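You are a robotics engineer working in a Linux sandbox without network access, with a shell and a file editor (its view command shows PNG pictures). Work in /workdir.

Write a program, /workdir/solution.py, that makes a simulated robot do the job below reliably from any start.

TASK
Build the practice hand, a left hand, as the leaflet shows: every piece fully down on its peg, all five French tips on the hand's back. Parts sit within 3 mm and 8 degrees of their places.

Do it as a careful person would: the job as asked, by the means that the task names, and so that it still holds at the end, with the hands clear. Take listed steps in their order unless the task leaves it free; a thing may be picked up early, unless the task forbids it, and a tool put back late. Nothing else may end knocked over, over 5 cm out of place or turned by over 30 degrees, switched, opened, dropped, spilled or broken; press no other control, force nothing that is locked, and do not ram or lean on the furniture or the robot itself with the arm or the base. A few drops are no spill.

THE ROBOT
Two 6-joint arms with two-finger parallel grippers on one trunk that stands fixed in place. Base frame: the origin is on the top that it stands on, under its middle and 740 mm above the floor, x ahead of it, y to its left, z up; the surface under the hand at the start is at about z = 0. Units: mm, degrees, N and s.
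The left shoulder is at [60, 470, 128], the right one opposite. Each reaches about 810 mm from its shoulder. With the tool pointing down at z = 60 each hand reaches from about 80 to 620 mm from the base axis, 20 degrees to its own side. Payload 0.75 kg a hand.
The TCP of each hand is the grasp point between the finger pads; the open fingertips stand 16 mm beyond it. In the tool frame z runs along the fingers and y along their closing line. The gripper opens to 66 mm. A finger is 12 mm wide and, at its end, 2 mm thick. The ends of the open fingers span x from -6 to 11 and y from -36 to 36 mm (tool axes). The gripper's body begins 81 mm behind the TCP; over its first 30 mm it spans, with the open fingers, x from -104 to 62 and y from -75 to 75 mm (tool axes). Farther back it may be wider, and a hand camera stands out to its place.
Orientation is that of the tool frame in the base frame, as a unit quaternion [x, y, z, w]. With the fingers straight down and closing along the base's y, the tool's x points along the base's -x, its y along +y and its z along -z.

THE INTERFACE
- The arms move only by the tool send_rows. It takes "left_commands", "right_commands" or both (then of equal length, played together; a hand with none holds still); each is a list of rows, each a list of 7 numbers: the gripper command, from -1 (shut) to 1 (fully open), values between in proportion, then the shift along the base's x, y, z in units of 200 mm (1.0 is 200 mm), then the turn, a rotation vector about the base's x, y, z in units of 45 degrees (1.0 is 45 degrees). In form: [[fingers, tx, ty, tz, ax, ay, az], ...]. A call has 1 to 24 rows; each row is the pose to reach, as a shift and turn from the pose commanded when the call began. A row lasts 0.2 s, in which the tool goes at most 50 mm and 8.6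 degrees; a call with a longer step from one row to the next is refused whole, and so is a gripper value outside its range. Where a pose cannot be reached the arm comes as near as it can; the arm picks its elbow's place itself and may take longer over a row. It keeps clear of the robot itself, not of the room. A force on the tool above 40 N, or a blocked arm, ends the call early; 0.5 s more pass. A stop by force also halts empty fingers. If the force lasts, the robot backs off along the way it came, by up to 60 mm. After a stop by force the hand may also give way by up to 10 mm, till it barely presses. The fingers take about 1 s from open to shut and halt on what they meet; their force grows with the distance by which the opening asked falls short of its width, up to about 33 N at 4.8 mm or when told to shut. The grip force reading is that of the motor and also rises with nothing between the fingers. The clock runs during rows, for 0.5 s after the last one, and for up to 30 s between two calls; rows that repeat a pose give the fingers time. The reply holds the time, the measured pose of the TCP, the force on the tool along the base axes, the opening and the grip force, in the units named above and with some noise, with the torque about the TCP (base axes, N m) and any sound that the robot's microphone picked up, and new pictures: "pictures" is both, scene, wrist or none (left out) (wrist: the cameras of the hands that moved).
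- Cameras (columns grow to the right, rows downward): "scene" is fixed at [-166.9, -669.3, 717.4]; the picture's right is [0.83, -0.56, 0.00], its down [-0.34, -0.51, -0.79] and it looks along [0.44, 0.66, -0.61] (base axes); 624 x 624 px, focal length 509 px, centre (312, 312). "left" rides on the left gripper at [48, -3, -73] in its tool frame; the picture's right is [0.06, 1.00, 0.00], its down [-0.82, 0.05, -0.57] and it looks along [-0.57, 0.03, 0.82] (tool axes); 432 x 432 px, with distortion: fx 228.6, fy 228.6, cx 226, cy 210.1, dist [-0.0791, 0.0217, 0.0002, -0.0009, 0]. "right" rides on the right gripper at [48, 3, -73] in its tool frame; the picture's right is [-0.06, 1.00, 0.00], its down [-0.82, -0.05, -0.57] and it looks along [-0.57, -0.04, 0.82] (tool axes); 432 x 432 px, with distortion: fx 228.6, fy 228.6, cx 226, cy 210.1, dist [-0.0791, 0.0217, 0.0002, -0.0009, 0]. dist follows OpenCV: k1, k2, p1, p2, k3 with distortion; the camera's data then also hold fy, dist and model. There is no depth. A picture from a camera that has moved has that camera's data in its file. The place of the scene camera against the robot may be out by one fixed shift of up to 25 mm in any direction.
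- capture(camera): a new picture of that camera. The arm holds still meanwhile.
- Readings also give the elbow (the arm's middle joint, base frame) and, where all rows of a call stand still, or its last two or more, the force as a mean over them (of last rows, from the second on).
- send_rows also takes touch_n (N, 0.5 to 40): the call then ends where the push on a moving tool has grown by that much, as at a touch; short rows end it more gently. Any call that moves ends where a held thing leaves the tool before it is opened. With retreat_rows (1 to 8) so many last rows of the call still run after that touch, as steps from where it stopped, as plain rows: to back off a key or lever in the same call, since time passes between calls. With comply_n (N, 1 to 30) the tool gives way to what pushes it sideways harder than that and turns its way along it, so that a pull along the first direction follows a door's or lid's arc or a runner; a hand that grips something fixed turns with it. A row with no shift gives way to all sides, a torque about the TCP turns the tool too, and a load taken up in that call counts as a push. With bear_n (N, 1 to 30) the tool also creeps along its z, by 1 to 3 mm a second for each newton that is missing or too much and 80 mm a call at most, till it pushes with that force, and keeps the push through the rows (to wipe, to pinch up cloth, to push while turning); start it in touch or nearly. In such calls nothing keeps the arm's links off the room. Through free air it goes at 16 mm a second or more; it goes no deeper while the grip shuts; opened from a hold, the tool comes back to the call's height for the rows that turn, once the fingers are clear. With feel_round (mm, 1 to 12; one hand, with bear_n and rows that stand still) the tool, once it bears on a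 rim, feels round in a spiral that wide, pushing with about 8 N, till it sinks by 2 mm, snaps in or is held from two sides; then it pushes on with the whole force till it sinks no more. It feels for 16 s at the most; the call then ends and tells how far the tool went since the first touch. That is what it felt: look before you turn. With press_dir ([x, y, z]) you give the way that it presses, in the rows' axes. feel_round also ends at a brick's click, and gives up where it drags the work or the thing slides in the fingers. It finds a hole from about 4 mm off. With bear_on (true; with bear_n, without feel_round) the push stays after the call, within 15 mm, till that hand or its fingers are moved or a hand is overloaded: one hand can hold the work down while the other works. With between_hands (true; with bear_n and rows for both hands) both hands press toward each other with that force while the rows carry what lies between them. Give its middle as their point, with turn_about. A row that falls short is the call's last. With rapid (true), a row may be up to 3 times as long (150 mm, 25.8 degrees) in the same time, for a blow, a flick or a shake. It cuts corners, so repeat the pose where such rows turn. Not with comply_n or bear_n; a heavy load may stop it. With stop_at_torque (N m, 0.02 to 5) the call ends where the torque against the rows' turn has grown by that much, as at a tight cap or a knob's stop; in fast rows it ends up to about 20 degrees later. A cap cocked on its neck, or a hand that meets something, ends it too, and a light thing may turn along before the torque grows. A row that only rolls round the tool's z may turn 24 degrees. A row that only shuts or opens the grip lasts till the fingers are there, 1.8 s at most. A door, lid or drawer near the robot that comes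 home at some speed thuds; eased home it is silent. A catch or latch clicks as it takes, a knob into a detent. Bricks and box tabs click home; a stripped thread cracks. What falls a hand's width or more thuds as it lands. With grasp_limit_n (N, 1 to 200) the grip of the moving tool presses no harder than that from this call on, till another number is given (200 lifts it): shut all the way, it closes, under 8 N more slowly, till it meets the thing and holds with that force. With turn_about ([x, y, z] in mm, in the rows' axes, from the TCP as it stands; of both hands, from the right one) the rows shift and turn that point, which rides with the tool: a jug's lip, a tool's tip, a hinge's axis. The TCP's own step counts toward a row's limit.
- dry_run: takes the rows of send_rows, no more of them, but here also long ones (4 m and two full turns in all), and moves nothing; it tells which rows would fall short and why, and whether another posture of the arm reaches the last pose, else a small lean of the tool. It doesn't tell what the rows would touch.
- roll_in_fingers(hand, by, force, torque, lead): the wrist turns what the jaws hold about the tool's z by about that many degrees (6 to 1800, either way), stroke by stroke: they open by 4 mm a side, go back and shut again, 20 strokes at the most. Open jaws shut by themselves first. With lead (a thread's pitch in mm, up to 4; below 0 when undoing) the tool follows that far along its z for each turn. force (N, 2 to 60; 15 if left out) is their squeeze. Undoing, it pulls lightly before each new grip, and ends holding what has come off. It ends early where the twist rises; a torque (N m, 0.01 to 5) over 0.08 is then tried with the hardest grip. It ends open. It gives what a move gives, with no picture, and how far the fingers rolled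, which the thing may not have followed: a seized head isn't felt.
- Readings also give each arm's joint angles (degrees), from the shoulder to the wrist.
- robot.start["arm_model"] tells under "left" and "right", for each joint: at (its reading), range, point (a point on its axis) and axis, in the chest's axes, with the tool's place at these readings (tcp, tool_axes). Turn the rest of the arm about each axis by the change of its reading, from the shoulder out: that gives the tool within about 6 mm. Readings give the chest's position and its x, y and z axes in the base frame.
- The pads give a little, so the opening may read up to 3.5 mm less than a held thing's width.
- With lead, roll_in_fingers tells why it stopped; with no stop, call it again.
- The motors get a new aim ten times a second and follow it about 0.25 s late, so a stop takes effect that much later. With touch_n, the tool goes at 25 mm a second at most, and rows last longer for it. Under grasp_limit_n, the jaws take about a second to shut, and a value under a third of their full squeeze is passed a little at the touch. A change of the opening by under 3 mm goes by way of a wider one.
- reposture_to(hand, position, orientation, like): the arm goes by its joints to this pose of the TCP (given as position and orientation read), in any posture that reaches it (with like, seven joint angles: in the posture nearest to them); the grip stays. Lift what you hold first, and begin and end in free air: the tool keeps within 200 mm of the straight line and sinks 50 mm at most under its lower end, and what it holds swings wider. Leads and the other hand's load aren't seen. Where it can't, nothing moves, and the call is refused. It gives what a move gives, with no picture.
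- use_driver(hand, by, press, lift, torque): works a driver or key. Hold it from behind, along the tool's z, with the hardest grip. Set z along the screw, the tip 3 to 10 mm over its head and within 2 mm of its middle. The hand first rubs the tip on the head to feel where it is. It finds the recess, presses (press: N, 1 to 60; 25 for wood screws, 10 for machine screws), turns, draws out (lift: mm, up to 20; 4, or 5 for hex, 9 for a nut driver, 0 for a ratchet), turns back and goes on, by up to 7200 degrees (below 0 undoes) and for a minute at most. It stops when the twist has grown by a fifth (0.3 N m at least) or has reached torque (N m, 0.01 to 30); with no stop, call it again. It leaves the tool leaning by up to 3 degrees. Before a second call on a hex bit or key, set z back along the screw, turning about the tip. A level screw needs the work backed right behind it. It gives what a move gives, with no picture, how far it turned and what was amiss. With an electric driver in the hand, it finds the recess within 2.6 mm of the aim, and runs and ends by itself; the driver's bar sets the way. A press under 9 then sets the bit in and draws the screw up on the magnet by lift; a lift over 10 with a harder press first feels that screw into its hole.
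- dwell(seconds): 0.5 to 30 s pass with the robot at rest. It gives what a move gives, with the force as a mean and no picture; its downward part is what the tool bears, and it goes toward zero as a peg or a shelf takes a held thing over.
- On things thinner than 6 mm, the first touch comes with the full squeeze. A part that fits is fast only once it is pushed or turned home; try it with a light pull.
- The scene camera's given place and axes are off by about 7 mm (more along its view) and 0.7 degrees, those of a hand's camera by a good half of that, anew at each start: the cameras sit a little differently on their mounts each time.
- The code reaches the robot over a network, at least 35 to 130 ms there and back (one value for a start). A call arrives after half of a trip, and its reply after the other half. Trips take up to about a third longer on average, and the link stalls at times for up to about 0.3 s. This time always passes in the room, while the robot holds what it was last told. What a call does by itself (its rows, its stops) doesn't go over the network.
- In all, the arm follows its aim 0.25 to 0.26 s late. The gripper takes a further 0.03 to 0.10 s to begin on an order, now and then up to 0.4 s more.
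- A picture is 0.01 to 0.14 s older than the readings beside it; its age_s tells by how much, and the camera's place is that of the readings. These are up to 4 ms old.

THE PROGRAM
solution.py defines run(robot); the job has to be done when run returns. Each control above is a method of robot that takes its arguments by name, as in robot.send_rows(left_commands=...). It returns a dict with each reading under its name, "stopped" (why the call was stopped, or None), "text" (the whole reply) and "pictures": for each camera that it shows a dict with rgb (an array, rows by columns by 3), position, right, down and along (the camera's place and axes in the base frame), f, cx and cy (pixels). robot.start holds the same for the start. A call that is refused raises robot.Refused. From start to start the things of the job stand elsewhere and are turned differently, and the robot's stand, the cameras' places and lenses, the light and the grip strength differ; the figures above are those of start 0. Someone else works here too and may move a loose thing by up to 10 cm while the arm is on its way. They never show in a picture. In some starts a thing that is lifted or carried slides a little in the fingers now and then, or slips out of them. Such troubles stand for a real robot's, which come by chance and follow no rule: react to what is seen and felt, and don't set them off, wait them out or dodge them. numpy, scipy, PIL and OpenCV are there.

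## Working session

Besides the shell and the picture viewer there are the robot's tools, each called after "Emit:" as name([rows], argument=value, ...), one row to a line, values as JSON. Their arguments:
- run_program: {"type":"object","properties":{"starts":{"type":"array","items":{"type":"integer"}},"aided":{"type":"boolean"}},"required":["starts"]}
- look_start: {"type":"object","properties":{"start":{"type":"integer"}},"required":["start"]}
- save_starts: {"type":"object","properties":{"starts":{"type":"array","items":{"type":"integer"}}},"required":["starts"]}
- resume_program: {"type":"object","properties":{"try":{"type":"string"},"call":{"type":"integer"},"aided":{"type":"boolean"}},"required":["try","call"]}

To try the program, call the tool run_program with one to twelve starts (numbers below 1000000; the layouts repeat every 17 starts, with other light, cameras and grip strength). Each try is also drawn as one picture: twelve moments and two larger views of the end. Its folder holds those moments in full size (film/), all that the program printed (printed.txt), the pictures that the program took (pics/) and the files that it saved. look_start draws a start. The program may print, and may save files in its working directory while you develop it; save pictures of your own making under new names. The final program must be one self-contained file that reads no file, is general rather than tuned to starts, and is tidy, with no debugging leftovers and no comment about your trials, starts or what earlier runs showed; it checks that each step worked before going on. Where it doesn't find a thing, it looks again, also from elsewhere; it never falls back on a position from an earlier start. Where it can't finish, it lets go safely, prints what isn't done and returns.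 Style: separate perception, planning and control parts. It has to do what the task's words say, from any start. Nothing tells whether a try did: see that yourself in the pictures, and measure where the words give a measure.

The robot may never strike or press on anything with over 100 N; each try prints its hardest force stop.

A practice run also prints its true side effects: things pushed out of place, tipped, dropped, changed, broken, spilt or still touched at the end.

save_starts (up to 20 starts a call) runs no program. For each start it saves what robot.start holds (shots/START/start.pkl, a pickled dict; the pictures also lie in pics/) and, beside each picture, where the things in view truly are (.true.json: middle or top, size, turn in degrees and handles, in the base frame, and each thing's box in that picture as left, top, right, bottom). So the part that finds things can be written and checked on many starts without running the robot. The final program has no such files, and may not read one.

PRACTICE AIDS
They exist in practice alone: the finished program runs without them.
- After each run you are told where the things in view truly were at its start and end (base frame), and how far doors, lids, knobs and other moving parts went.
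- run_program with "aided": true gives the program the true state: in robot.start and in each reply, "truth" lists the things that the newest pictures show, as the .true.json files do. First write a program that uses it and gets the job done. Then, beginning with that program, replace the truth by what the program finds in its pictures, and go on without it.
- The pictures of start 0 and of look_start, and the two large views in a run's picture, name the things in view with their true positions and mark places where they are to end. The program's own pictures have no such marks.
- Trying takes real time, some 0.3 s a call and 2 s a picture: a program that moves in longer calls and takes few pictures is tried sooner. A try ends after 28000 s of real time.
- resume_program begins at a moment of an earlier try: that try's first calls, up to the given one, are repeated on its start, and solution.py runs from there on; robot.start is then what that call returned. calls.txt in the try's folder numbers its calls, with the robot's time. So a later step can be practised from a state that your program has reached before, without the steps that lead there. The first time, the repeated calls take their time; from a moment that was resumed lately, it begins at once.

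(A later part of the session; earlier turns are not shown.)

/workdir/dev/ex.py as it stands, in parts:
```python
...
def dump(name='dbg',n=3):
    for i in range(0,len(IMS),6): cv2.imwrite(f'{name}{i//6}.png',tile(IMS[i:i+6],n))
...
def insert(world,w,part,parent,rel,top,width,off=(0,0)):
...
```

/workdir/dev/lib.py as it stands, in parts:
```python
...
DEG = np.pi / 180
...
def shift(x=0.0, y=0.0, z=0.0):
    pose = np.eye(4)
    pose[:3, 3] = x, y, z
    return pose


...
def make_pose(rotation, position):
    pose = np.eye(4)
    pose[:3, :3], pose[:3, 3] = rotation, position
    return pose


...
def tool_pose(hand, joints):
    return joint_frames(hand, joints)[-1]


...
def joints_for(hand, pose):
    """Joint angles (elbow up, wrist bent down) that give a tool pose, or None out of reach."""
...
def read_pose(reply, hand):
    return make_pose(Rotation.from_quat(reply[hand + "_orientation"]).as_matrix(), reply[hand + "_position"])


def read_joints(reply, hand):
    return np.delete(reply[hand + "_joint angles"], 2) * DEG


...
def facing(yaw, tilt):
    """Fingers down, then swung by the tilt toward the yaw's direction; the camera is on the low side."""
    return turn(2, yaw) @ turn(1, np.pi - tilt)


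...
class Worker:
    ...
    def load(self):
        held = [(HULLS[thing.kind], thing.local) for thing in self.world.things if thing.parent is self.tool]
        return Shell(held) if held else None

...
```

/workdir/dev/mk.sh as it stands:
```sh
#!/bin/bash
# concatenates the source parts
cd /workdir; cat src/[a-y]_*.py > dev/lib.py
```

View /workdir/runs/010_start4/dbg0.png

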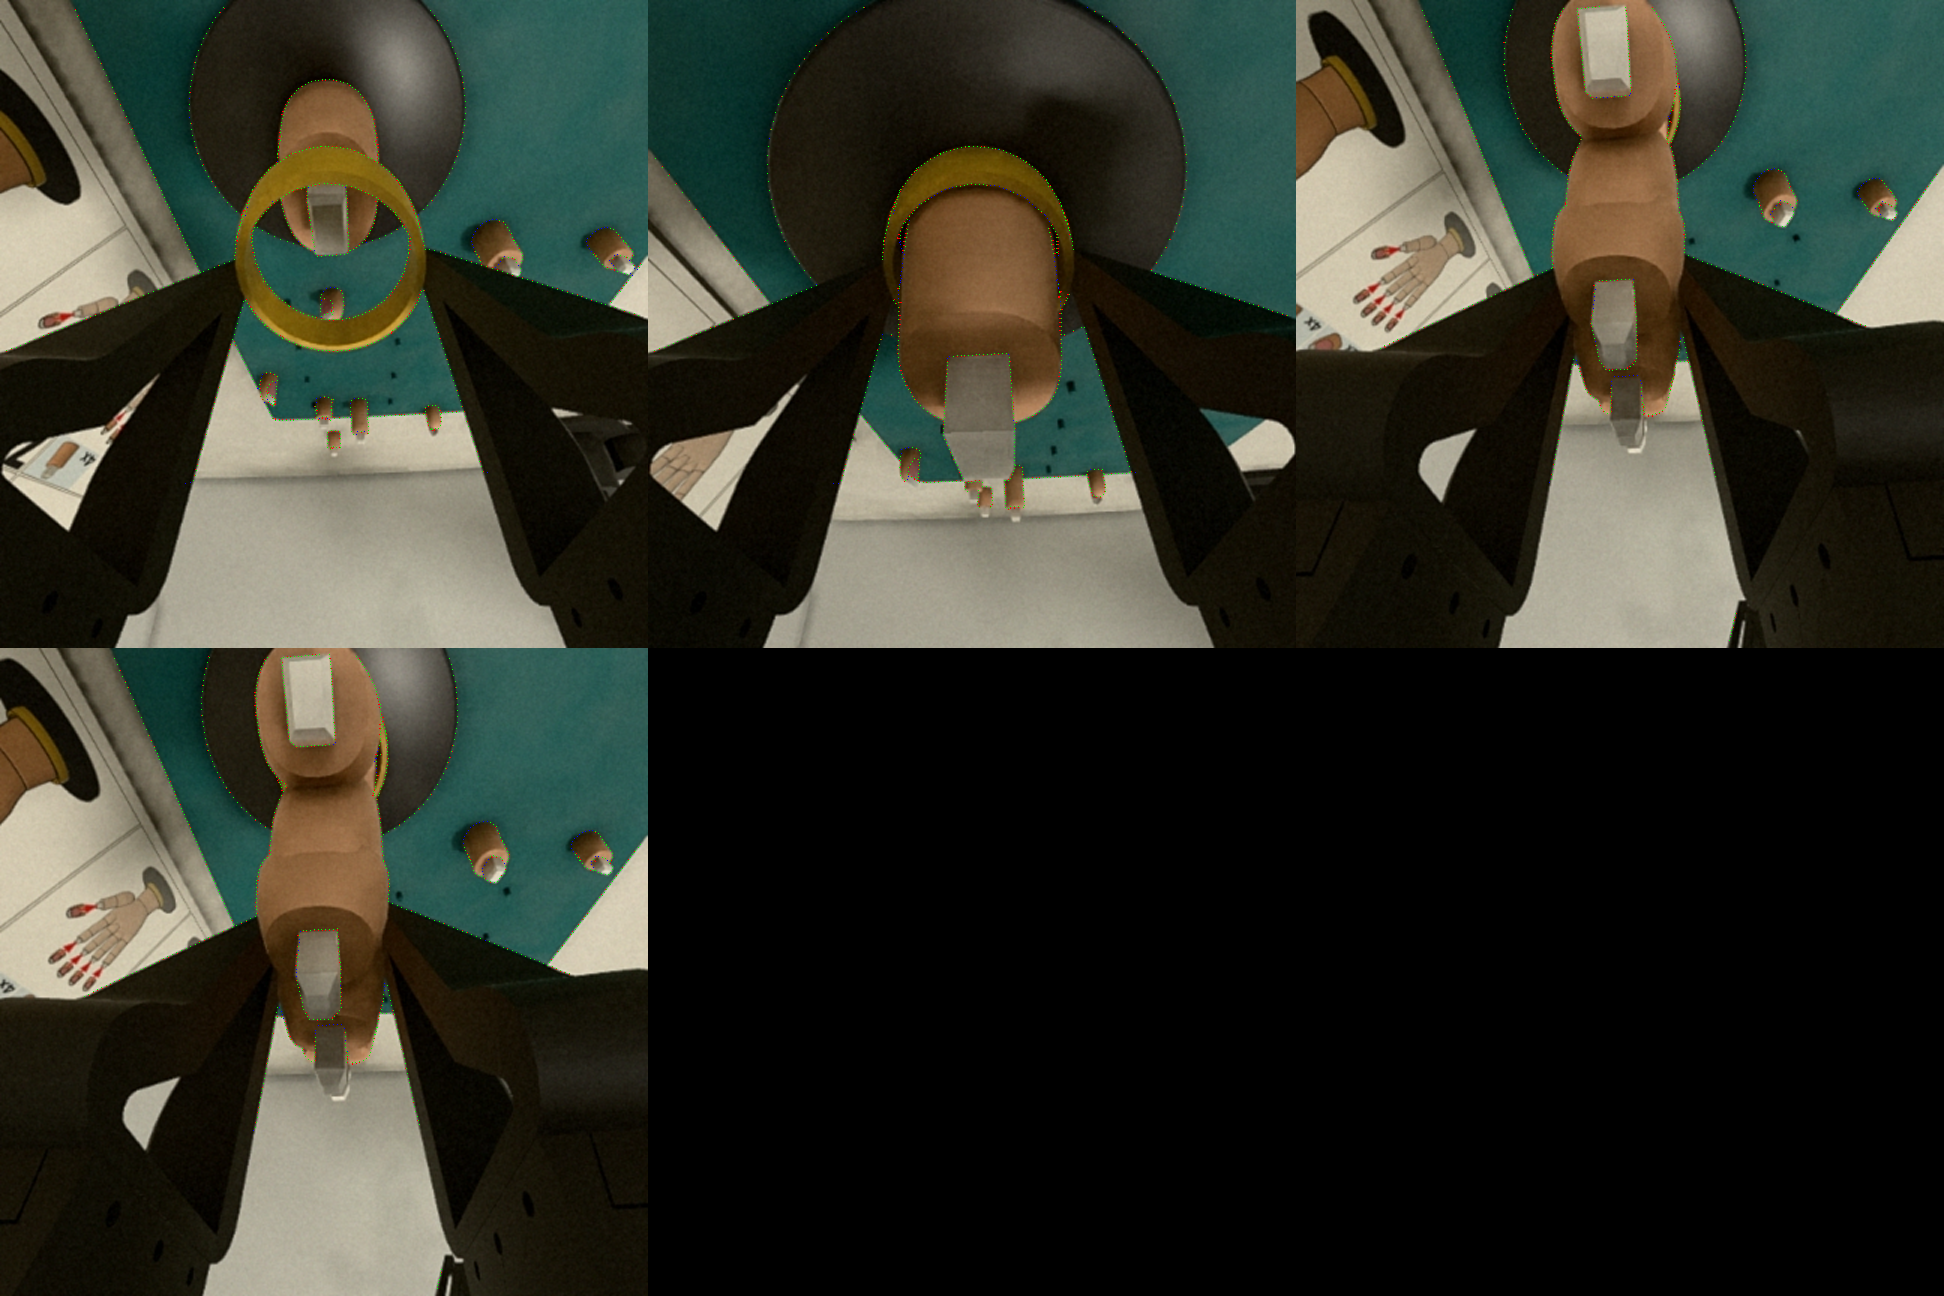

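View /workdir/pics/leaf.png

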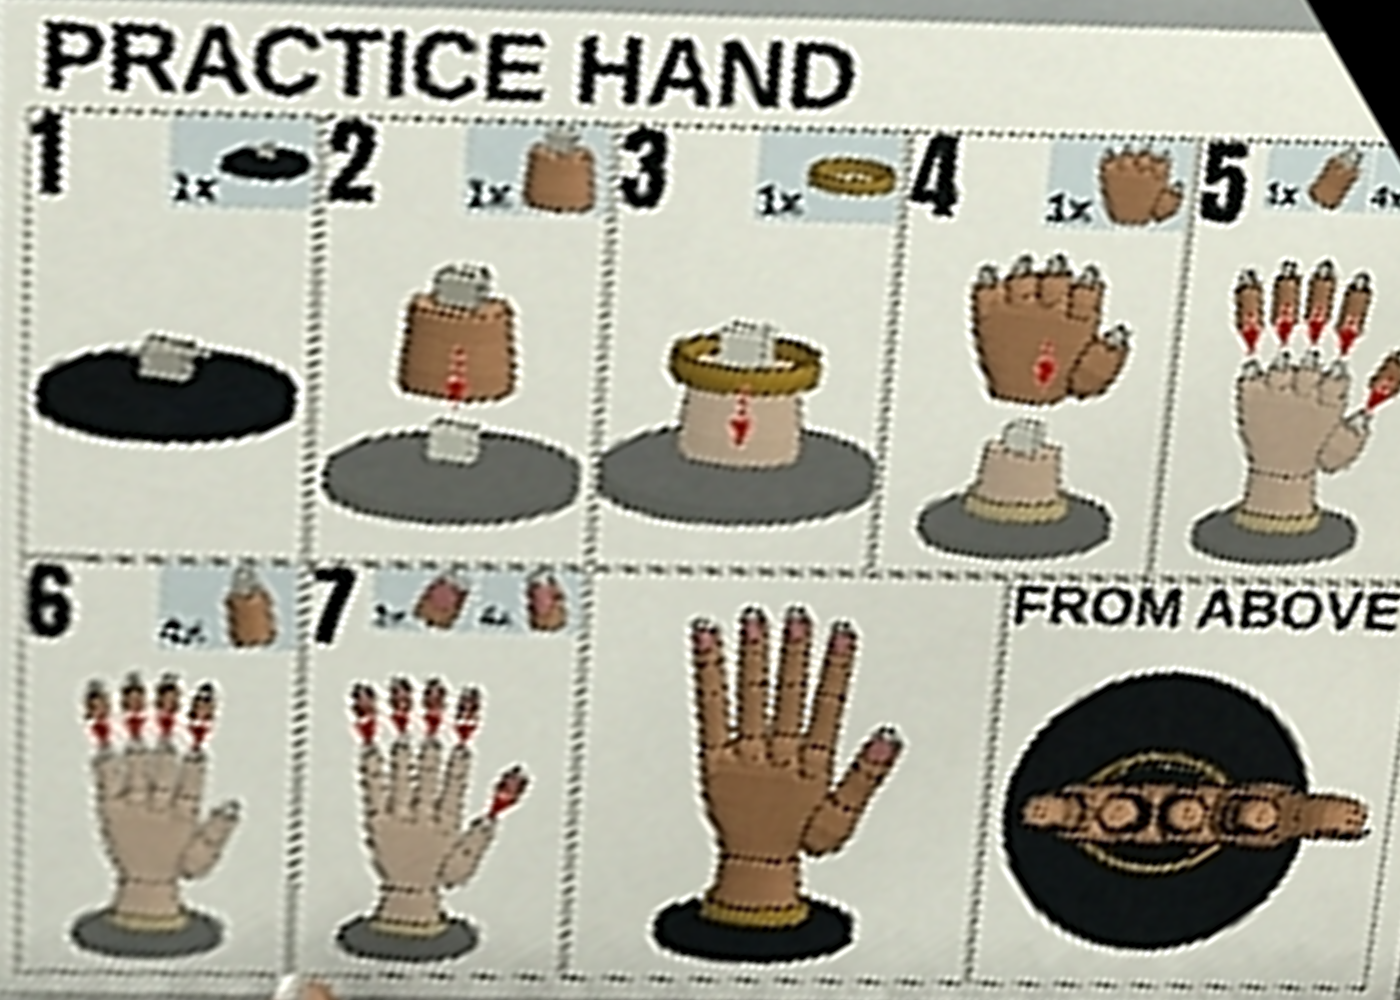

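```bash
cd /workdir && ./dev/mk.sh && cat > solution.py <<'EOF'
import sys; sys.path.insert(0,'/workdir/dev')
from dbg import *
def run(robot):
    h='right'; log=[]
    S=dict(aim=read_pose(robot.start,h))
    def go(qs,tag,**k):
        rows=[]
        for q in qs:
            T=tool_pose(h,q); A=S['aim']
            rows.append([1,*(T[:3,3]-A[:3,3])/200,*Rotation.from_matrix(T[:3,:3]@A[:3,:3].T).as_rotvec()/(45*DEG)])
        r=robot.send_rows(right_commands=np.array(rows).tolist(),**k); S['aim']=T
        log.append((tag,q,joints_for(h,read_pose(r,h)),read_joints(r,h),r['clock'],r[h+'_wrist_force'],r['stopped']))
    q0=joints_for(h,S['aim'])
    rng=np.random.default_rng(1)
    for T in (shift(340,-20,260)@facing(90*DEG,25*DEG),shift(250,-250,130)@facing(10*DEG,20*DEG)):
        q1=joints_for(h,T); print((q1/DEG).round())
        go(np.linspace(q0,q1,24),'travel'); q0=q1
        for t in range(10):
            s=rng.choice([-1,1],6); q=q1-s*3.2*DEG
            go(np.linspace(q0,q,6)[1:],'back')
            for d in (2,.5,.3,.15,.1,.05,.05,.05):
                dq=s*d*DEG*(rng.uniform(.5,1.5,6) if d<1 else 1)
                n=(1,2,4)[t%3]
                go([q+dq]*n if d<1 else [q+dq/2,q+dq,q+dq],(t,d,n)); q=q+dq
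            q0=q
    pickle.dump(log,open('log.pkl','wb'))
EOF
```

```text
(no output)
```

Emit:
run_program(starts=[4], aided=true)

```text
start 4: the program ran to its end; ended at 221 s after 182 calls; force stops 0; side effects: none; picture: runs/011_start4/film.png
truly, at the start (base frame, mm): wrist piece middle [262.0, -62.0, 37.0], turned 35.0 degrees; gold cuff middle [163.0, -215.0, 12.0], turned -173.0 degrees; palm piece middle [326.0, -195.0, 56.0], turned 98.0 degrees; long finger joint middle [209.0, 355.0, 24.0], turned -85.0 degrees; short finger joint middle [208.0, 285.0, 22.0], turned -110.0 degrees; fingertip middle [382.0, 104.0, 22.0], turned 49.0 degrees; long finger joint middle [465.0, -119.0, 30.0], turned 41.0 degrees; short finger joint middle [403.0, 270.0, 22.0], turned 172.0 degrees; fingertip middle [279.0, 304.0, 22.0], turned 151.0 degrees; long finger joint middle [189.0, -81.0, 30.0], turned 30.0 degrees; short finger joint middle [204.0, 63.0, 22.0], turned 161.0 degrees; fingertip middle [276.0, -144.0, 22.0], turned 27.0 degrees; long finger joint middle [365.0, 277.0, 30.0], turned 0.0 degrees; short finger joint middle [400.0, 381.0, 16.0], turned 160.0 degrees; fingertip middle [452.0, 215.0, 22.0], turned -68.0 degrees; thumb joint middle [280.0, 57.0, 26.0], turned 74.0 degrees
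truly, at the end (base frame, mm): wrist piece middle [262.0, -62.0, 37.0], turned 35.0 degrees; gold cuff middle [163.0, -215.0, 12.0], turned -173.0 degrees; palm piece middle [326.0, -195.0, 56.0], turned 98.0 degrees; long finger joint middle [209.0, 355.0, 24.0], turned -85.0 degrees; short finger joint middle [208.0, 285.0, 22.0], turned -110.0 degrees; fingertip middle [382.0, 104.0, 22.0], turned 49.0 degrees; long finger joint middle [465.0, -119.0, 30.0], turned 41.0 degrees; short finger joint middle [403.0, 270.0, 22.0], turned 172.0 degrees; fingertip middle [279.0, 304.0, 22.0], turned 151.0 degrees; long finger joint middle [189.0, -81.0, 30.0], turned 30.0 degrees; short finger joint middle [204.0, 63.0, 22.0], turned 161.0 degrees; fingertip middle [276.0, -144.0, 22.0], turned 27.0 degrees; long finger joint middle [365.0, 277.0, 30.0], turned 0.0 degrees; short finger joint middle [400.0, 381.0, 16.0], turned 160.0 degrees; fingertip middle [452.0, 215.0, 22.0], turned -68.0 degrees; thumb joint middle [280.0, 57.0, 26.0], turned 74.0 degrees
[ 53.  22.  58.  15.  81. -37.]
[ 59. -18. 130. -18.  56.  58.]
```

```bash
cd /workdir && cat > dev/t15.py <<'EOF'
from dbg import *
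log=pickle.load(open('/workdir/runs/011_start4/log.pkl','rb'))
for i,(tag,a,q,qr,c,F,st) in enumerate(log[:56]):
    print(str(tag).ljust(14),((a-log[i-1][1])/DEG).round(2),' lag',((a-q)/DEG).round(2), round(c-log[i-1][4],1))
EOF
cd dev && python t15.py
```

```text
travel         [ -7.03  39.45 -72.44  33.4   24.98 -95.67]  lag [ 0.38 -2.57  2.77 -1.24 -3.01 -0.11] -215.6
back           [ 3.2 -3.2 -3.2 -3.2  3.2  3.2]  lag [ 1.24 -2.48  1.71 -2.04 -2.57  0.76] 1.6
(0, 2, 1)      [-2.  2.  2.  2. -2. -2.]  lag [ 0.31 -0.89  2.37 -1.23 -2.57 -0.14] 1.3
(0, 0.5, 1)    [-0.72  0.41  0.46  0.66 -0.45 -0.52]  lag [ 0.26 -0.84  2.43 -1.17 -2.74 -0.06] 0.8
(0, 0.3, 1)    [-0.16  0.38  0.31  0.25 -0.39 -0.24]  lag [ 0.2  -0.53  1.99 -1.11 -2.33  0.1 ] 0.9
(0, 0.15, 1)   [-0.14  0.1   0.14  0.11 -0.11 -0.19]  lag [ 0.34 -1.01  2.11 -1.42 -2.8  -0.04] 0.8
(0, 0.1, 1)    [-0.08  0.1   0.15  0.15 -0.12 -0.1 ]  lag [ 0.27 -0.87  2.21 -1.25 -2.6   0.07] 0.9
(0, 0.05, 1)   [-0.04  0.03  0.07  0.05 -0.03 -0.06]  lag [ 0.22 -0.9   2.2  -1.2  -2.49  0.04] 0.8
(0, 0.05, 1)   [-0.06  0.06  0.07  0.03 -0.05 -0.05]  lag [ 0.16 -0.87  2.24 -1.18 -2.49  0.02] 0.8
(0, 0.05, 1)   [-0.03  0.06  0.07  0.05 -0.04 -0.07]  lag [ 0.28 -0.86  2.14 -1.18 -2.37  0.15] 0.9
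back           [-3.17 -3.12 -3.27 -3.3  -3.2  -3.17]  lag [ 0.37 -2.48  1.87 -1.73 -2.9   0.39] 1.6
(1, 2, 2)      [2. 2. 2. 2. 2. 2.]  lag [ 0.84 -0.78  1.7  -1.4  -2.17  0.83] 1.4
(1, 0.5, 2)    [0.32 0.66 0.59 0.64 0.35 0.65]  lag [ 0.75 -0.95  2.15 -1.13 -2.36  0.53] 1.0
(1, 0.3, 2)    [0.21 0.17 0.41 0.41 0.41 0.29]  lag [ 0.82 -0.84  1.77 -1.31 -1.99  0.36] 1.1
(1, 0.15, 2)   [0.12 0.08 0.17 0.18 0.2  0.12]  lag [ 0.87 -0.74  1.68 -1.42 -1.98  0.57] 1.0
(1, 0.1, 2)    [0.07 0.11 0.13 0.15 0.07 0.1 ]  lag [ 0.89 -0.61  1.45 -1.38 -1.76  0.52] 1.0
(1, 0.05, 2)   [0.07 0.05 0.05 0.03 0.06 0.07]  lag [ 0.98 -0.54  1.09 -1.38 -1.56  0.61] 1.1
(1, 0.05, 2)   [0.07 0.07 0.06 0.04 0.06 0.04]  lag [ 1.   -0.88  1.45 -1.34 -2.44  0.64] 1.0
(1, 0.05, 2)   [0.07 0.03 0.07 0.03 0.04 0.04]  lag [ 0.88 -0.95  1.64 -1.41 -2.4   0.81] 1.0
back           [ 3.48 -3.17 -3.48  2.92 -3.19  3.09]  lag [ 1.04 -2.25  1.4  -1.53 -2.54  0.69] 1.7
(2, 2, 4)      [-2.  2.  2. -2.  2. -2.]  lag [ 0.36 -0.34  1.26 -1.41 -1.93  0.01] 1.2
(2, 0.5, 4)    [-0.25  0.38  0.46 -0.3   0.57 -0.44]  lag [ 0.25 -0.84  1.83 -1.5  -2.43  0.1 ] 1.5
(2, 0.3, 4)    [-0.37  0.35  0.28 -0.41  0.34 -0.39]  lag [ 0.36 -0.48  1.48 -1.65 -2.02  0.05] 1.4
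(2, 0.15, 4)   [-0.13  0.16  0.1  -0.22  0.11 -0.11]  lag [ 0.32 -0.67  1.68 -1.51 -2.23  0.04] 1.4
(2, 0.1, 4)    [-0.06  0.08  0.13 -0.12  0.06 -0.09]  lag [ 0.43 -0.56  1.46 -1.7  -1.95  0.27] 1.5
(2, 0.05, 4)   [-0.05  0.06  0.05 -0.05  0.07 -0.06]  lag [ 0.43 -0.94  1.6  -1.66 -2.49  0.23] 1.4
(2, 0.05, 4)   [-0.04  0.05  0.04 -0.03  0.04 -0.04]  lag [ 0.42 -0.83  1.49 -1.68 -2.25  0.18] 1.5
(2, 0.05, 4)   [-0.04  0.04  0.05 -0.07  0.06 -0.06]  lag [ 0.44 -0.9   1.65 -1.44 -2.27  0.26] 1.4
back           [-3.47 -3.11 -3.12 -3.18  3.15 -3.2 ]  lag [ 0.35 -2.1   1.16 -1.56 -2.17 -0.01] 1.7
(3, 2, 1)      [ 2.  2.  2.  2. -2.  2.]  lag [ 0.89 -1.21  3.08 -1.41 -3.2   0.62] 1.2
(3, 0.5, 1)    [ 0.59  0.5   0.29  0.49 -0.36  0.32]  lag [ 0.92 -0.81  2.38 -1.46 -2.58  0.53] 0.8
(3, 0.3, 1)    [ 0.3   0.39  0.24  0.38 -0.31  0.19]  lag [ 0.92 -0.68  2.06 -1.38 -2.32  0.6 ] 0.9
(3, 0.15, 1)   [ 0.22  0.14  0.12  0.2  -0.09  0.19]  lag [ 0.92 -0.73  1.9  -1.38 -2.21  0.65] 0.8
(3, 0.1, 1)    [ 0.07  0.09  0.07  0.13 -0.09  0.15]  lag [ 1.04 -1.12  2.03 -1.54 -2.56  0.69] 0.8
(3, 0.05, 1)   [ 0.06  0.06  0.05  0.04 -0.04  0.07]  lag [ 1.08 -1.13  2.1  -1.51 -2.63  0.67] 0.9
(3, 0.05, 1)   [ 0.04  0.07  0.06  0.04 -0.06  0.04]  lag [ 0.93 -1.05  1.93 -1.38 -2.2   0.64] 0.8
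(3, 0.05, 1)   [ 0.04  0.05  0.03  0.05 -0.07  0.04]  lag [ 0.96 -1.    1.93 -1.33 -2.25  0.66] 0.9
back           [-3.32 -3.29 -2.86  3.06 -3.38  3.4 ]  lag [ 0.37 -2.42  2.09 -1.31 -2.63  0.57] 1.8
(4, 2, 2)      [ 2.  2.  2. -2.  2. -2.]  lag [ 0.81 -0.95  2.44 -1.41 -2.53 -0.17] 1.2
(4, 0.5, 2)    [ 0.7   0.26  0.4  -0.75  0.38 -0.67]  lag [ 1.09 -0.86  2.2  -1.72 -2.5   0.34] 1.1
(4, 0.3, 2)    [ 0.33  0.39  0.34 -0.26  0.38 -0.16]  lag [ 0.97 -0.46  1.7  -1.65 -1.98  0.24] 1.0
(4, 0.15, 2)   [ 0.14  0.13  0.15 -0.09  0.11 -0.16]  lag [ 1.02 -0.79  1.56 -1.57 -2.67  0.07] 1.1
(4, 0.1, 2)    [ 0.09  0.13  0.11 -0.14  0.12 -0.11]  lag [ 0.85 -0.76  1.66 -1.29 -2.24  0.04] 1.0
(4, 0.05, 2)   [ 0.04  0.06  0.04 -0.03  0.07 -0.05]  lag [ 0.89 -0.76  1.79 -1.38 -2.44  0.11] 1.0
(4, 0.05, 2)   [ 0.06  0.05  0.06 -0.03  0.03 -0.06]  lag [ 0.98 -0.62  1.63 -1.51 -2.16  0.12] 1.1
(4, 0.05, 2)   [ 0.05  0.03  0.07 -0.03  0.05 -0.03]  lag [ 0.99 -0.74  1.87 -1.44 -2.25  0.02] 1.0
back           [-3.42 -3.06 -3.16  3.33  3.25  3.24]  lag [ 0.32 -2.37  1.55 -1.32 -2.17  0.4 ] 1.7
(5, 2, 4)      [ 2.  2.  2. -2. -2. -2.]  lag [ 0.95 -0.74  2.21 -1.82 -2.51  0.16] 1.2
(5, 0.5, 4)    [ 0.27  0.34  0.35 -0.52 -0.48 -0.73]  lag [ 0.93 -0.95  2.14 -1.58 -2.64 -0.17] 1.5
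(5, 0.3, 4)    [ 0.44  0.39  0.35 -0.4  -0.43 -0.16]  lag [ 1.01 -0.91  2.52 -1.61 -2.67 -0.05] 1.4
(5, 0.15, 4)   [ 0.09  0.13  0.09 -0.16 -0.11 -0.11]  lag [ 1.06 -0.73  1.91 -1.8  -2.26 -0.03] 1.4
(5, 0.1, 4)    [ 0.08  0.06  0.12 -0.12 -0.11 -0.05]  lag [ 0.96 -0.7   1.64 -1.54 -2.01  0.05] 1.5
(5, 0.05, 4)   [ 0.05  0.06  0.03 -0.04 -0.03 -0.03]  lag [ 0.98 -0.74  1.63 -1.58 -1.89  0.03] 1.4
(5, 0.05, 4)   [ 0.04  0.05  0.05 -0.07 -0.04 -0.03]  lag [ 0.81 -1.19  1.94 -1.39 -2.52  0.01] 1.5
(5, 0.05, 4)   [ 0.07  0.03  0.03 -0.07 -0.06 -0.04]  lag [ 0.86 -1.16  1.95 -1.46 -2.56 -0.05] 1.4
back           [-3.03  3.35  3.38  3.39  3.26  3.15]  lag [ 0.17 -0.44  1.63 -0.9  -1.92  0.42] 1.7
```

```bash
cd /workdir && cat > dev/t15.py <<'EOF'
from dbg import *
log=pickle.load(open('/workdir/runs/011_start4/log.pkl','rb'))
def d(A,B): return np.r_[B[:3,3]-A[:3,3],Rotation.from_matrix(B[:3,:3]@A[:3,:3].T).as_rotvec()/DEG]
for i,(tag,a,q,qr,c,F,st) in enumerate(log):
    if i in range(10,37) or i in range(92,120):
        print(str(tag).ljust(14),d(tool_pose('right',log[i-1][1]),tool_pose('right',a)).round(2),' err',d(tool_pose('right',a),tool_pose('right',q)).round(2),((q-qr)/DEG).round(1))
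EOF
cd dev && python t15.py
```

```text
back           [ 38.34 -17.49  52.32   5.21  -9.81  -1.88]  err [ -1.14   2.85 -14.29  -1.7    3.18   1.08] [-0.  -0.  -0.   0.1 -0.  -0. ]
(1, 2, 2)      [-23.28  11.98 -33.41  -3.2    6.15   1.21]  err [ 1.34 -2.74  1.92 -0.19  1.33  0.76] [ 0.  -0.   0.1  0.1 -0.1  0. ]
(1, 0.5, 2)    [-4.68  2.46 -9.85 -0.83  1.76 -0.03]  err [ 1.82 -2.2   2.87 -0.25  1.21  0.57] [ 0.   0.   0.  -0.  -0.   0.2]
(1, 0.3, 2)    [-3.87  0.48 -4.38 -0.53  1.03  0.13]  err [ 2.09 -2.08  2.25 -0.05  1.38  0.29] [-0.   0.1 -0.1  0.   0.   0.1]
(1, 0.15, 2)   [-1.94  0.29 -1.88 -0.24  0.46  0.1 ]  err [ 1.93 -2.36  2.73  0.04  1.36  0.46] [ 0.   0.  -0.1  0.   0.   0. ]
(1, 0.1, 2)    [-1.1   0.46 -1.82 -0.16  0.34  0.03]  err [ 2.24 -2.62  2.75  0.12  1.29  0.33] [ 0.1  0.   0.  -0.  -0.1  0.1]
(1, 0.05, 2)   [-0.75  0.24 -0.81 -0.11  0.14  0.03]  err [ 2.78 -3.26  1.37  0.05  1.32  0.25] [-0.   0.   0.  -0.  -0.1  0.1]
(1, 0.05, 2)   [-0.74  0.26 -1.04 -0.13  0.16  0.06]  err [ 2.12 -4.43 -0.49 -0.65  1.77  0.5 ] [ 0.   0.   0.  -0.  -0.1  0.1]
(1, 0.05, 2)   [-0.75  0.22 -0.7  -0.09  0.13  0.05]  err [ 1.37 -3.14  0.21 -0.48  1.65  0.78] [-0.   0.1 -0.1  0.2  0.2 -0.1]
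back           [-31.36  26.83  59.32   9.67  -1.68   0.58]  err [  4.54  -0.77 -14.21  -1.97   2.49   0.77] [ 0.  -0.1  0.1  0.  -0.1  0.1]
(2, 2, 4)      [ 19.64 -14.97 -36.74  -6.06   0.66  -0.24]  err [-3.11 -1.4   3.73 -0.01  1.54  0.53] [-0.  -0.1  0.1 -0.  -0.1  0. ]
(2, 0.5, 4)    [ 1.77 -3.06 -7.52 -1.31  0.35  0.22]  err [-3.78 -0.04  2.26 -0.3   1.81  0.86] [ 0.   0.  -0.  -0.  -0.   0.1]
(2, 0.3, 4)    [ 3.54 -3.11 -5.78 -1.02  0.05 -0.01]  err [-3.42 -0.43  4.04  0.15  1.73  0.6 ] [-0.   0.   0.1  0.  -0.1 -0. ]
(2, 0.15, 4)   [ 1.48 -1.17 -2.45 -0.43 -0.01 -0.04]  err [-3.2  -0.36  3.19 -0.09  1.74  0.63] [-0.   0.   0.   0.1 -0.1  0.1]
(2, 0.1, 4)    [ 0.6  -0.73 -1.68 -0.28  0.02  0.01]  err [-2.7  -0.34  3.37  0.18  1.7   0.69] [ 0.  -0.1  0.2  0.1 -0.1 -0.1]
(2, 0.05, 4)   [ 0.39 -0.46 -0.97 -0.17  0.03  0.02]  err [-2.99 -0.87  0.04 -0.48  2.14  0.77] [-0.  -0.   0.1  0.  -0.1 -0.1]
(2, 0.05, 4)   [ 0.36 -0.34 -0.78 -0.12  0.03 -0.  ]  err [-2.96 -0.53  0.72 -0.27  2.05  0.68] [ 0.  -0.1  0.2  0.  -0.2 -0.1]
(2, 0.05, 4)   [ 0.38 -0.51 -0.85 -0.17  0.01  0.02]  err [-1.83 -0.72  0.77 -0.35  1.79  0.68] [-0.  0.  0.  0. -0. -0.]
back           [ 26.73 -33.56  41.53   0.25  -5.89  -0.63]  err [ -1.06   2.24 -13.26  -1.42   3.02   0.54] [ 0.  -0.   0.1 -0.1 -0.1  0.1]
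(3, 2, 1)      [-14.79  20.83 -26.72  -0.14   3.74   0.29]  err [ 1.73 -2.69  5.67 -0.22  1.42  0.8 ] [ 0.1  0.1 -0.1  0.   0.2  0. ]
(3, 0.5, 1)    [-4.75  5.36 -5.56 -0.03  0.8   0.33]  err [ 1.78 -2.96  5.73  0.06  1.35  0.55] [ 0.  -0.1  0.1  0.  -0.1  0. ]
(3, 0.3, 1)    [-2.46  3.35 -4.35 -0.02  0.59  0.13]  err [ 2.04 -3.1   5.18  0.08  1.23  0.52] [-0.1 -0.   0.   0.   0.  -0. ]
(3, 0.15, 1)   [-2.03  1.76 -1.71 -0.    0.34  0.07]  err [ 2.17 -2.96  3.89  0.    1.29  0.54] [ 0.1 -0.1  0.1 -0.  -0.1  0. ]
(3, 0.1, 1)    [-0.69  0.86 -1.06  0.02  0.22 -0.06]  err [ 2.76 -3.22  0.95 -0.37  1.73  0.58] [-0.   0.  -0.1  0.1 -0.   0. ]
(3, 0.05, 1)   [-0.44  0.49 -0.78 -0.03  0.1  -0.01]  err [ 3.1  -3.5   1.13 -0.41  1.73  0.54] [-0.1 -0.   0.   0.1 -0.   0. ]
(3, 0.05, 1)   [-0.25  0.43 -0.98 -0.04  0.1  -0.01]  err [ 2.84 -2.33  1.21 -0.21  1.47  0.51] [-0.  -0.   0.1 -0.  -0.2  0.1]
(3, 0.05, 1)   [-0.29  0.54 -0.49  0.03  0.06 -0.  ]  err [ 3.04 -2.77  1.6  -0.24  1.4   0.51] [ 0.  -0.   0.1 -0.  -0.1 -0. ]
back           [-15.79 -19.64 -30.1   -8.83   1.57   0.56]  err [-0.11 -2.06  9.6   1.39 -0.25  0.53] [ 0.  -0.   0.  -0.1  0.   0.1]
(0, 2, 1)      [ 9.69 12.74 18.07  5.53 -0.86 -0.38]  err [-4.9  -6.6   2.64 -0.44  0.46  0.47] [-0.1 -0.   0.  -0.1 -0.1  0.1]
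(0, 0.5, 1)    [ 2.99  2.92  4.15  1.52 -0.25 -0.39]  err [-5.89 -6.41  1.88 -0.42  0.39  0.89] [ 0.1 -0.1  0.1  0.   0.   0.1]
(0, 0.3, 1)    [ 1.39  2.29  3.31  0.97 -0.3   0.05]  err [-5.58 -5.51  1.58 -0.37  0.53  0.44] [ 0.1 -0.  -0.1 -0.1 -0.   0.3]
(0, 0.15, 1)   [ 0.96  1.06  2.09  0.53 -0.14 -0.01]  err [-5.64 -5.87  1.08 -0.32  0.49  0.55] [ 0. -0.  0.  0. -0.  0.]
(0, 0.1, 1)    [ 0.46  0.94  1.26  0.35 -0.07  0.04]  err [-5.2  -5.62  1.32 -0.43  0.34  0.55] [ 0.  -0.   0.  -0.2  0.   0.1]
(0, 0.05, 1)   [ 0.12  0.34  0.46  0.14 -0.01 -0.01]  err [-4.22 -5.26  1.27 -0.3   0.26  0.37] [ 0.1  0.   0.  -0.1  0.1  0.3]
(0, 0.05, 1)   [ 0.24  0.34  0.56  0.12 -0.05  0.01]  err [-4.46 -5.5   0.91 -0.32  0.31  0.5 ] [ 0.  -0.1  0.  -0.   0.   0. ]
(0, 0.05, 1)   [ 0.36  0.35  0.61  0.14 -0.05  0.01]  err [-4.42 -5.25  1.3  -0.44  0.37  0.37] [ 0.   0.1 -0.  -0.   0.   0.1]
back           [ 4.49 29.1  41.26  7.71 -6.33  2.44]  err [-2.21 -6.34 -0.96 -0.58  0.67  0.26] [ 0.1 -0.1  0.  -0.1 -0.1  0.2]
(1, 2, 2)      [ -2.32 -18.67 -26.74  -5.18   3.95  -1.48]  err [-1.99 -1.37  9.07  1.03 -0.24  0.66] [ 0.   0.1  0.  -0.   0.1  0.1]
(1, 0.5, 2)    [ 0.49 -4.88 -6.21 -1.31  0.79 -0.26]  err [-2.98 -1.19  9.19  1.39 -0.16  0.64] [ 0.  -0.   0.1  0.1 -0.1  0. ]
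(1, 0.3, 2)    [-1.1  -2.   -3.06 -0.52  0.62 -0.23]  err [-2.69 -1.1   9.55  1.26 -0.25  0.98] [ 0. -0. -0. -0.  0. -0.]
(1, 0.15, 2)   [-0.47 -1.69 -1.9  -0.42  0.31 -0.08]  err [-2.92 -1.11  8.45  0.86 -0.02  0.8 ] [ 0.   0.1 -0.1 -0.   0.   0. ]
(1, 0.1, 2)    [-0.05 -1.07 -1.29 -0.27  0.21 -0.08]  err [-2.36 -1.94  7.54  1.17 -0.23  0.65] [-0.  -0.   0.  -0.1 -0.   0.1]
(1, 0.05, 2)   [-0.19 -0.46 -0.6  -0.13  0.1  -0.02]  err [-2.97 -2.78  7.74  0.95 -0.    0.49] [ 0.1 -0.  -0.  -0.1  0.1  0.1]
(1, 0.05, 2)   [-0.14 -0.47 -0.62 -0.13  0.12 -0.06]  err [-2.63 -2.5   8.16  1.17 -0.13  0.69] [-0.1 -0.1  0.1 -0.  -0.   0.1]
(1, 0.05, 2)   [-0.25 -0.47 -0.86 -0.14  0.14 -0.02]  err [-2.37 -2.23  8.92  1.31 -0.27  0.7 ] [-0.1 -0.1  0.  -0.  -0.1  0. ]
back           [ 22.95 -13.53  35.12  -0.21  -4.64  -0.37]  err [-4.82 -3.69  0.1  -0.09  1.09  0.49] [-0.   0.   0.   0.1 -0.1 -0.1]
(2, 2, 4)      [-14.57   8.66 -22.39   0.14   3.05   0.21]  err [-0.85 -4.66  9.19  0.82 -0.13  0.75] [-0.1  0.  -0.   0.   0.  -0.1]
(2, 0.5, 4)    [-4.6   2.14 -6.39 -0.1   0.94  0.18]  err [-1.05 -4.2   8.67  0.8  -0.61  0.43] [ 0.  -0.1  0.1 -0.1 -0.1  0.2]
(2, 0.3, 4)    [-1.7   0.47 -4.17 -0.16  0.43 -0.  ]  err [-0.65 -3.17  8.34  0.79 -0.22  0.29] [-0.  -0.  -0.1  0.1  0.   0. ]
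(2, 0.15, 4)   [-1.09  0.49 -1.28 -0.05  0.17  0.08]  err [-0.67 -3.76  8.42  0.84 -0.39  0.21] [-0.  -0.   0.  -0.  -0.   0.1]
(2, 0.1, 4)    [-0.76 -0.1  -1.09 -0.03  0.16 -0.06]  err [-0.81 -3.46  8.51  0.86 -0.44  0.27] [ 0.   0.  -0.1  0.  -0.   0. ]
(2, 0.05, 4)   [-0.33  0.29 -0.44  0.02  0.06  0.01]  err [-2.08 -2.45  8.06  1.23 -0.12  0.45] [ 0.  -0.   0.1 -0.1 -0.1  0.1]
(2, 0.05, 4)   [-0.39  0.23 -0.58  0.    0.09 -0.02]  err [-1.79 -2.78  8.34  1.21 -0.21  0.58] [ 0.  -0.   0.1 -0.1 -0.1  0. ]
(2, 0.05, 4)   [-0.37  0.25 -0.52  0.03  0.08 -0.02]  err [-1.22 -2.62  8.36  1.18 -0.29  0.6 ] [ 0.  -0.   0.  -0.1 -0.   0.1]
back           [ 4.88 30.82 43.02  5.98 -7.41  8.04]  err [-1.81 -6.54 -1.96 -0.25  0.9  -0.33] [ 0.  -0.  -0.  -0.1 -0.1  0.1]
```

```bash
cd /workdir && cat > solution.py <<'EOF'
import sys; sys.path.insert(0,'/workdir/dev')
from dbg import *
def run(robot):
    h='right'; log=[]
    S=dict(aim=read_pose(robot.start,h))
    def go(Ts,tag,**k):
        rows=[]
        for T in Ts:
            A=S['aim']
            rows.append([1,*(T[:3,3]-A[:3,3])/200,*Rotation.from_matrix(T[:3,:3]@A[:3,:3].T).as_rotvec()/(45*DEG)])
        r=robot.send_rows(right_commands=np.array(rows).tolist(),**k); S['aim']=T
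        log.append((tag,T,read_pose(r,h),read_joints(r,h),r['clock'],r[h+'_wrist_force'],r['stopped']))
    q0=joints_for(h,S['aim'])
    T=shift(340,-20,280)@facing(90*DEG,25*DEG)
    go([tool_pose(h,q) for q in np.linspace(q0,joints_for(h,T),24)],'travel')
    def step(d,r=(0,0,0)):
        A=S['aim']; return make_pose(Rotation.from_rotvec(np.array(r)*DEG).as_matrix()@A[:3,:3],A[:3,3]+d)
    go([step((0,0,-20))],'down')
    for i in range(20): go([step((0,0,-.3))],'z.3')
    for i in range(12): go([step((0,0,-1.5))],'z1.5')
    for i in range(25): go([step((.4,0,0))],'x.4')
    for i in range(25): go([step((0,0,0),(.1,0,0))],'rx.1')
    for i in range(8): go([step((0,0,0))],'zero')
    for i in range(15): go([step((0,0,-.5))],'z.5 touch',touch_n=8)
    for i in range(15): go([step((0,0,-.5))]*4,'z.5 x4')
    pickle.dump(log,open('log.pkl','wb'))
EOF
cat > dev/t15.py <<'EOF'
from dbg import *
import sys
log=pickle.load(open(sys.argv[1],'rb'))
def d(A,B): return np.r_[B[:3,3]-A[:3,3],Rotation.from_matrix(B[:3,:3]@A[:3,:3].T).as_rotvec()/DEG]
for i,(tag,A,T,qr,c,F,st) in enumerate(log):
    if i: print(str(tag).ljust(9),' '.join('%5.2f'%v for v in d(log[i-1][2],T)),'|',' '.join('%5.2f'%v for v in (joints_for('right',T)-joints_for('right',log[i-1][2]))/DEG),st and 'STOP' or '')
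EOF
```

```text
(no output)
```

Emit:
run_program(starts=[4])

```text
start 4: the program ran to its end; ended at 116 s after 122 calls; force stops 0; side effects: none; picture: runs/012_start4/film.png
truly, at the start (base frame, mm): wrist piece middle [262.0, -62.0, 37.0], turned 35.0 degrees; gold cuff middle [163.0, -215.0, 12.0], turned -173.0 degrees; palm piece middle [326.0, -195.0, 56.0], turned 98.0 degrees; long finger joint middle [209.0, 355.0, 24.0], turned -85.0 degrees; short finger joint middle [208.0, 285.0, 22.0], turned -110.0 degrees; fingertip middle [382.0, 104.0, 22.0], turned 49.0 degrees; long finger joint middle [465.0, -119.0, 30.0], turned 41.0 degrees; short finger joint middle [403.0, 270.0, 22.0], turned 172.0 degrees; fingertip middle [279.0, 304.0, 22.0], turned 151.0 degrees; long finger joint middle [189.0, -81.0, 30.0], turned 30.0 degrees; short finger joint middle [204.0, 63.0, 22.0], turned 161.0 degrees; fingertip middle [276.0, -144.0, 22.0], turned 27.0 degrees; long finger joint middle [365.0, 277.0, 30.0], turned 0.0 degrees; short finger joint middle [400.0, 381.0, 16.0], turned 160.0 degrees; fingertip middle [452.0, 215.0, 22.0], turned -68.0 degrees; thumb joint middle [280.0, 57.0, 26.0], turned 74.0 degrees
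truly, at the end (base frame, mm): wrist piece middle [262.0, -62.0, 37.0], turned 35.0 degrees; gold cuff middle [163.0, -215.0, 12.0], turned -173.0 degrees; palm piece middle [326.0, -195.0, 56.0], turned 98.0 degrees; long finger joint middle [209.0, 355.0, 24.0], turned -85.0 degrees; short finger joint middle [208.0, 285.0, 22.0], turned -110.0 degrees; fingertip middle [382.0, 104.0, 22.0], turned 49.0 degrees; long finger joint middle [465.0, -119.0, 30.0], turned 41.0 degrees; short finger joint middle [403.0, 270.0, 22.0], turned 172.0 degrees; fingertip middle [279.0, 304.0, 22.0], turned 151.0 degrees; long finger joint middle [189.0, -81.0, 30.0], turned 30.0 degrees; short finger joint middle [204.0, 63.0, 22.0], turned 161.0 degrees; fingertip middle [276.0, -144.0, 22.0], turned 27.0 degrees; long finger joint middle [365.0, 277.0, 30.0], turned 0.0 degrees; short finger joint middle [400.0, 381.0, 16.0], turned 160.0 degrees; fingertip middle [452.0, 215.0, 22.0], turned -68.0 degrees; thumb joint middle [280.0, 57.0, 26.0], turned 74.0 degrees
```

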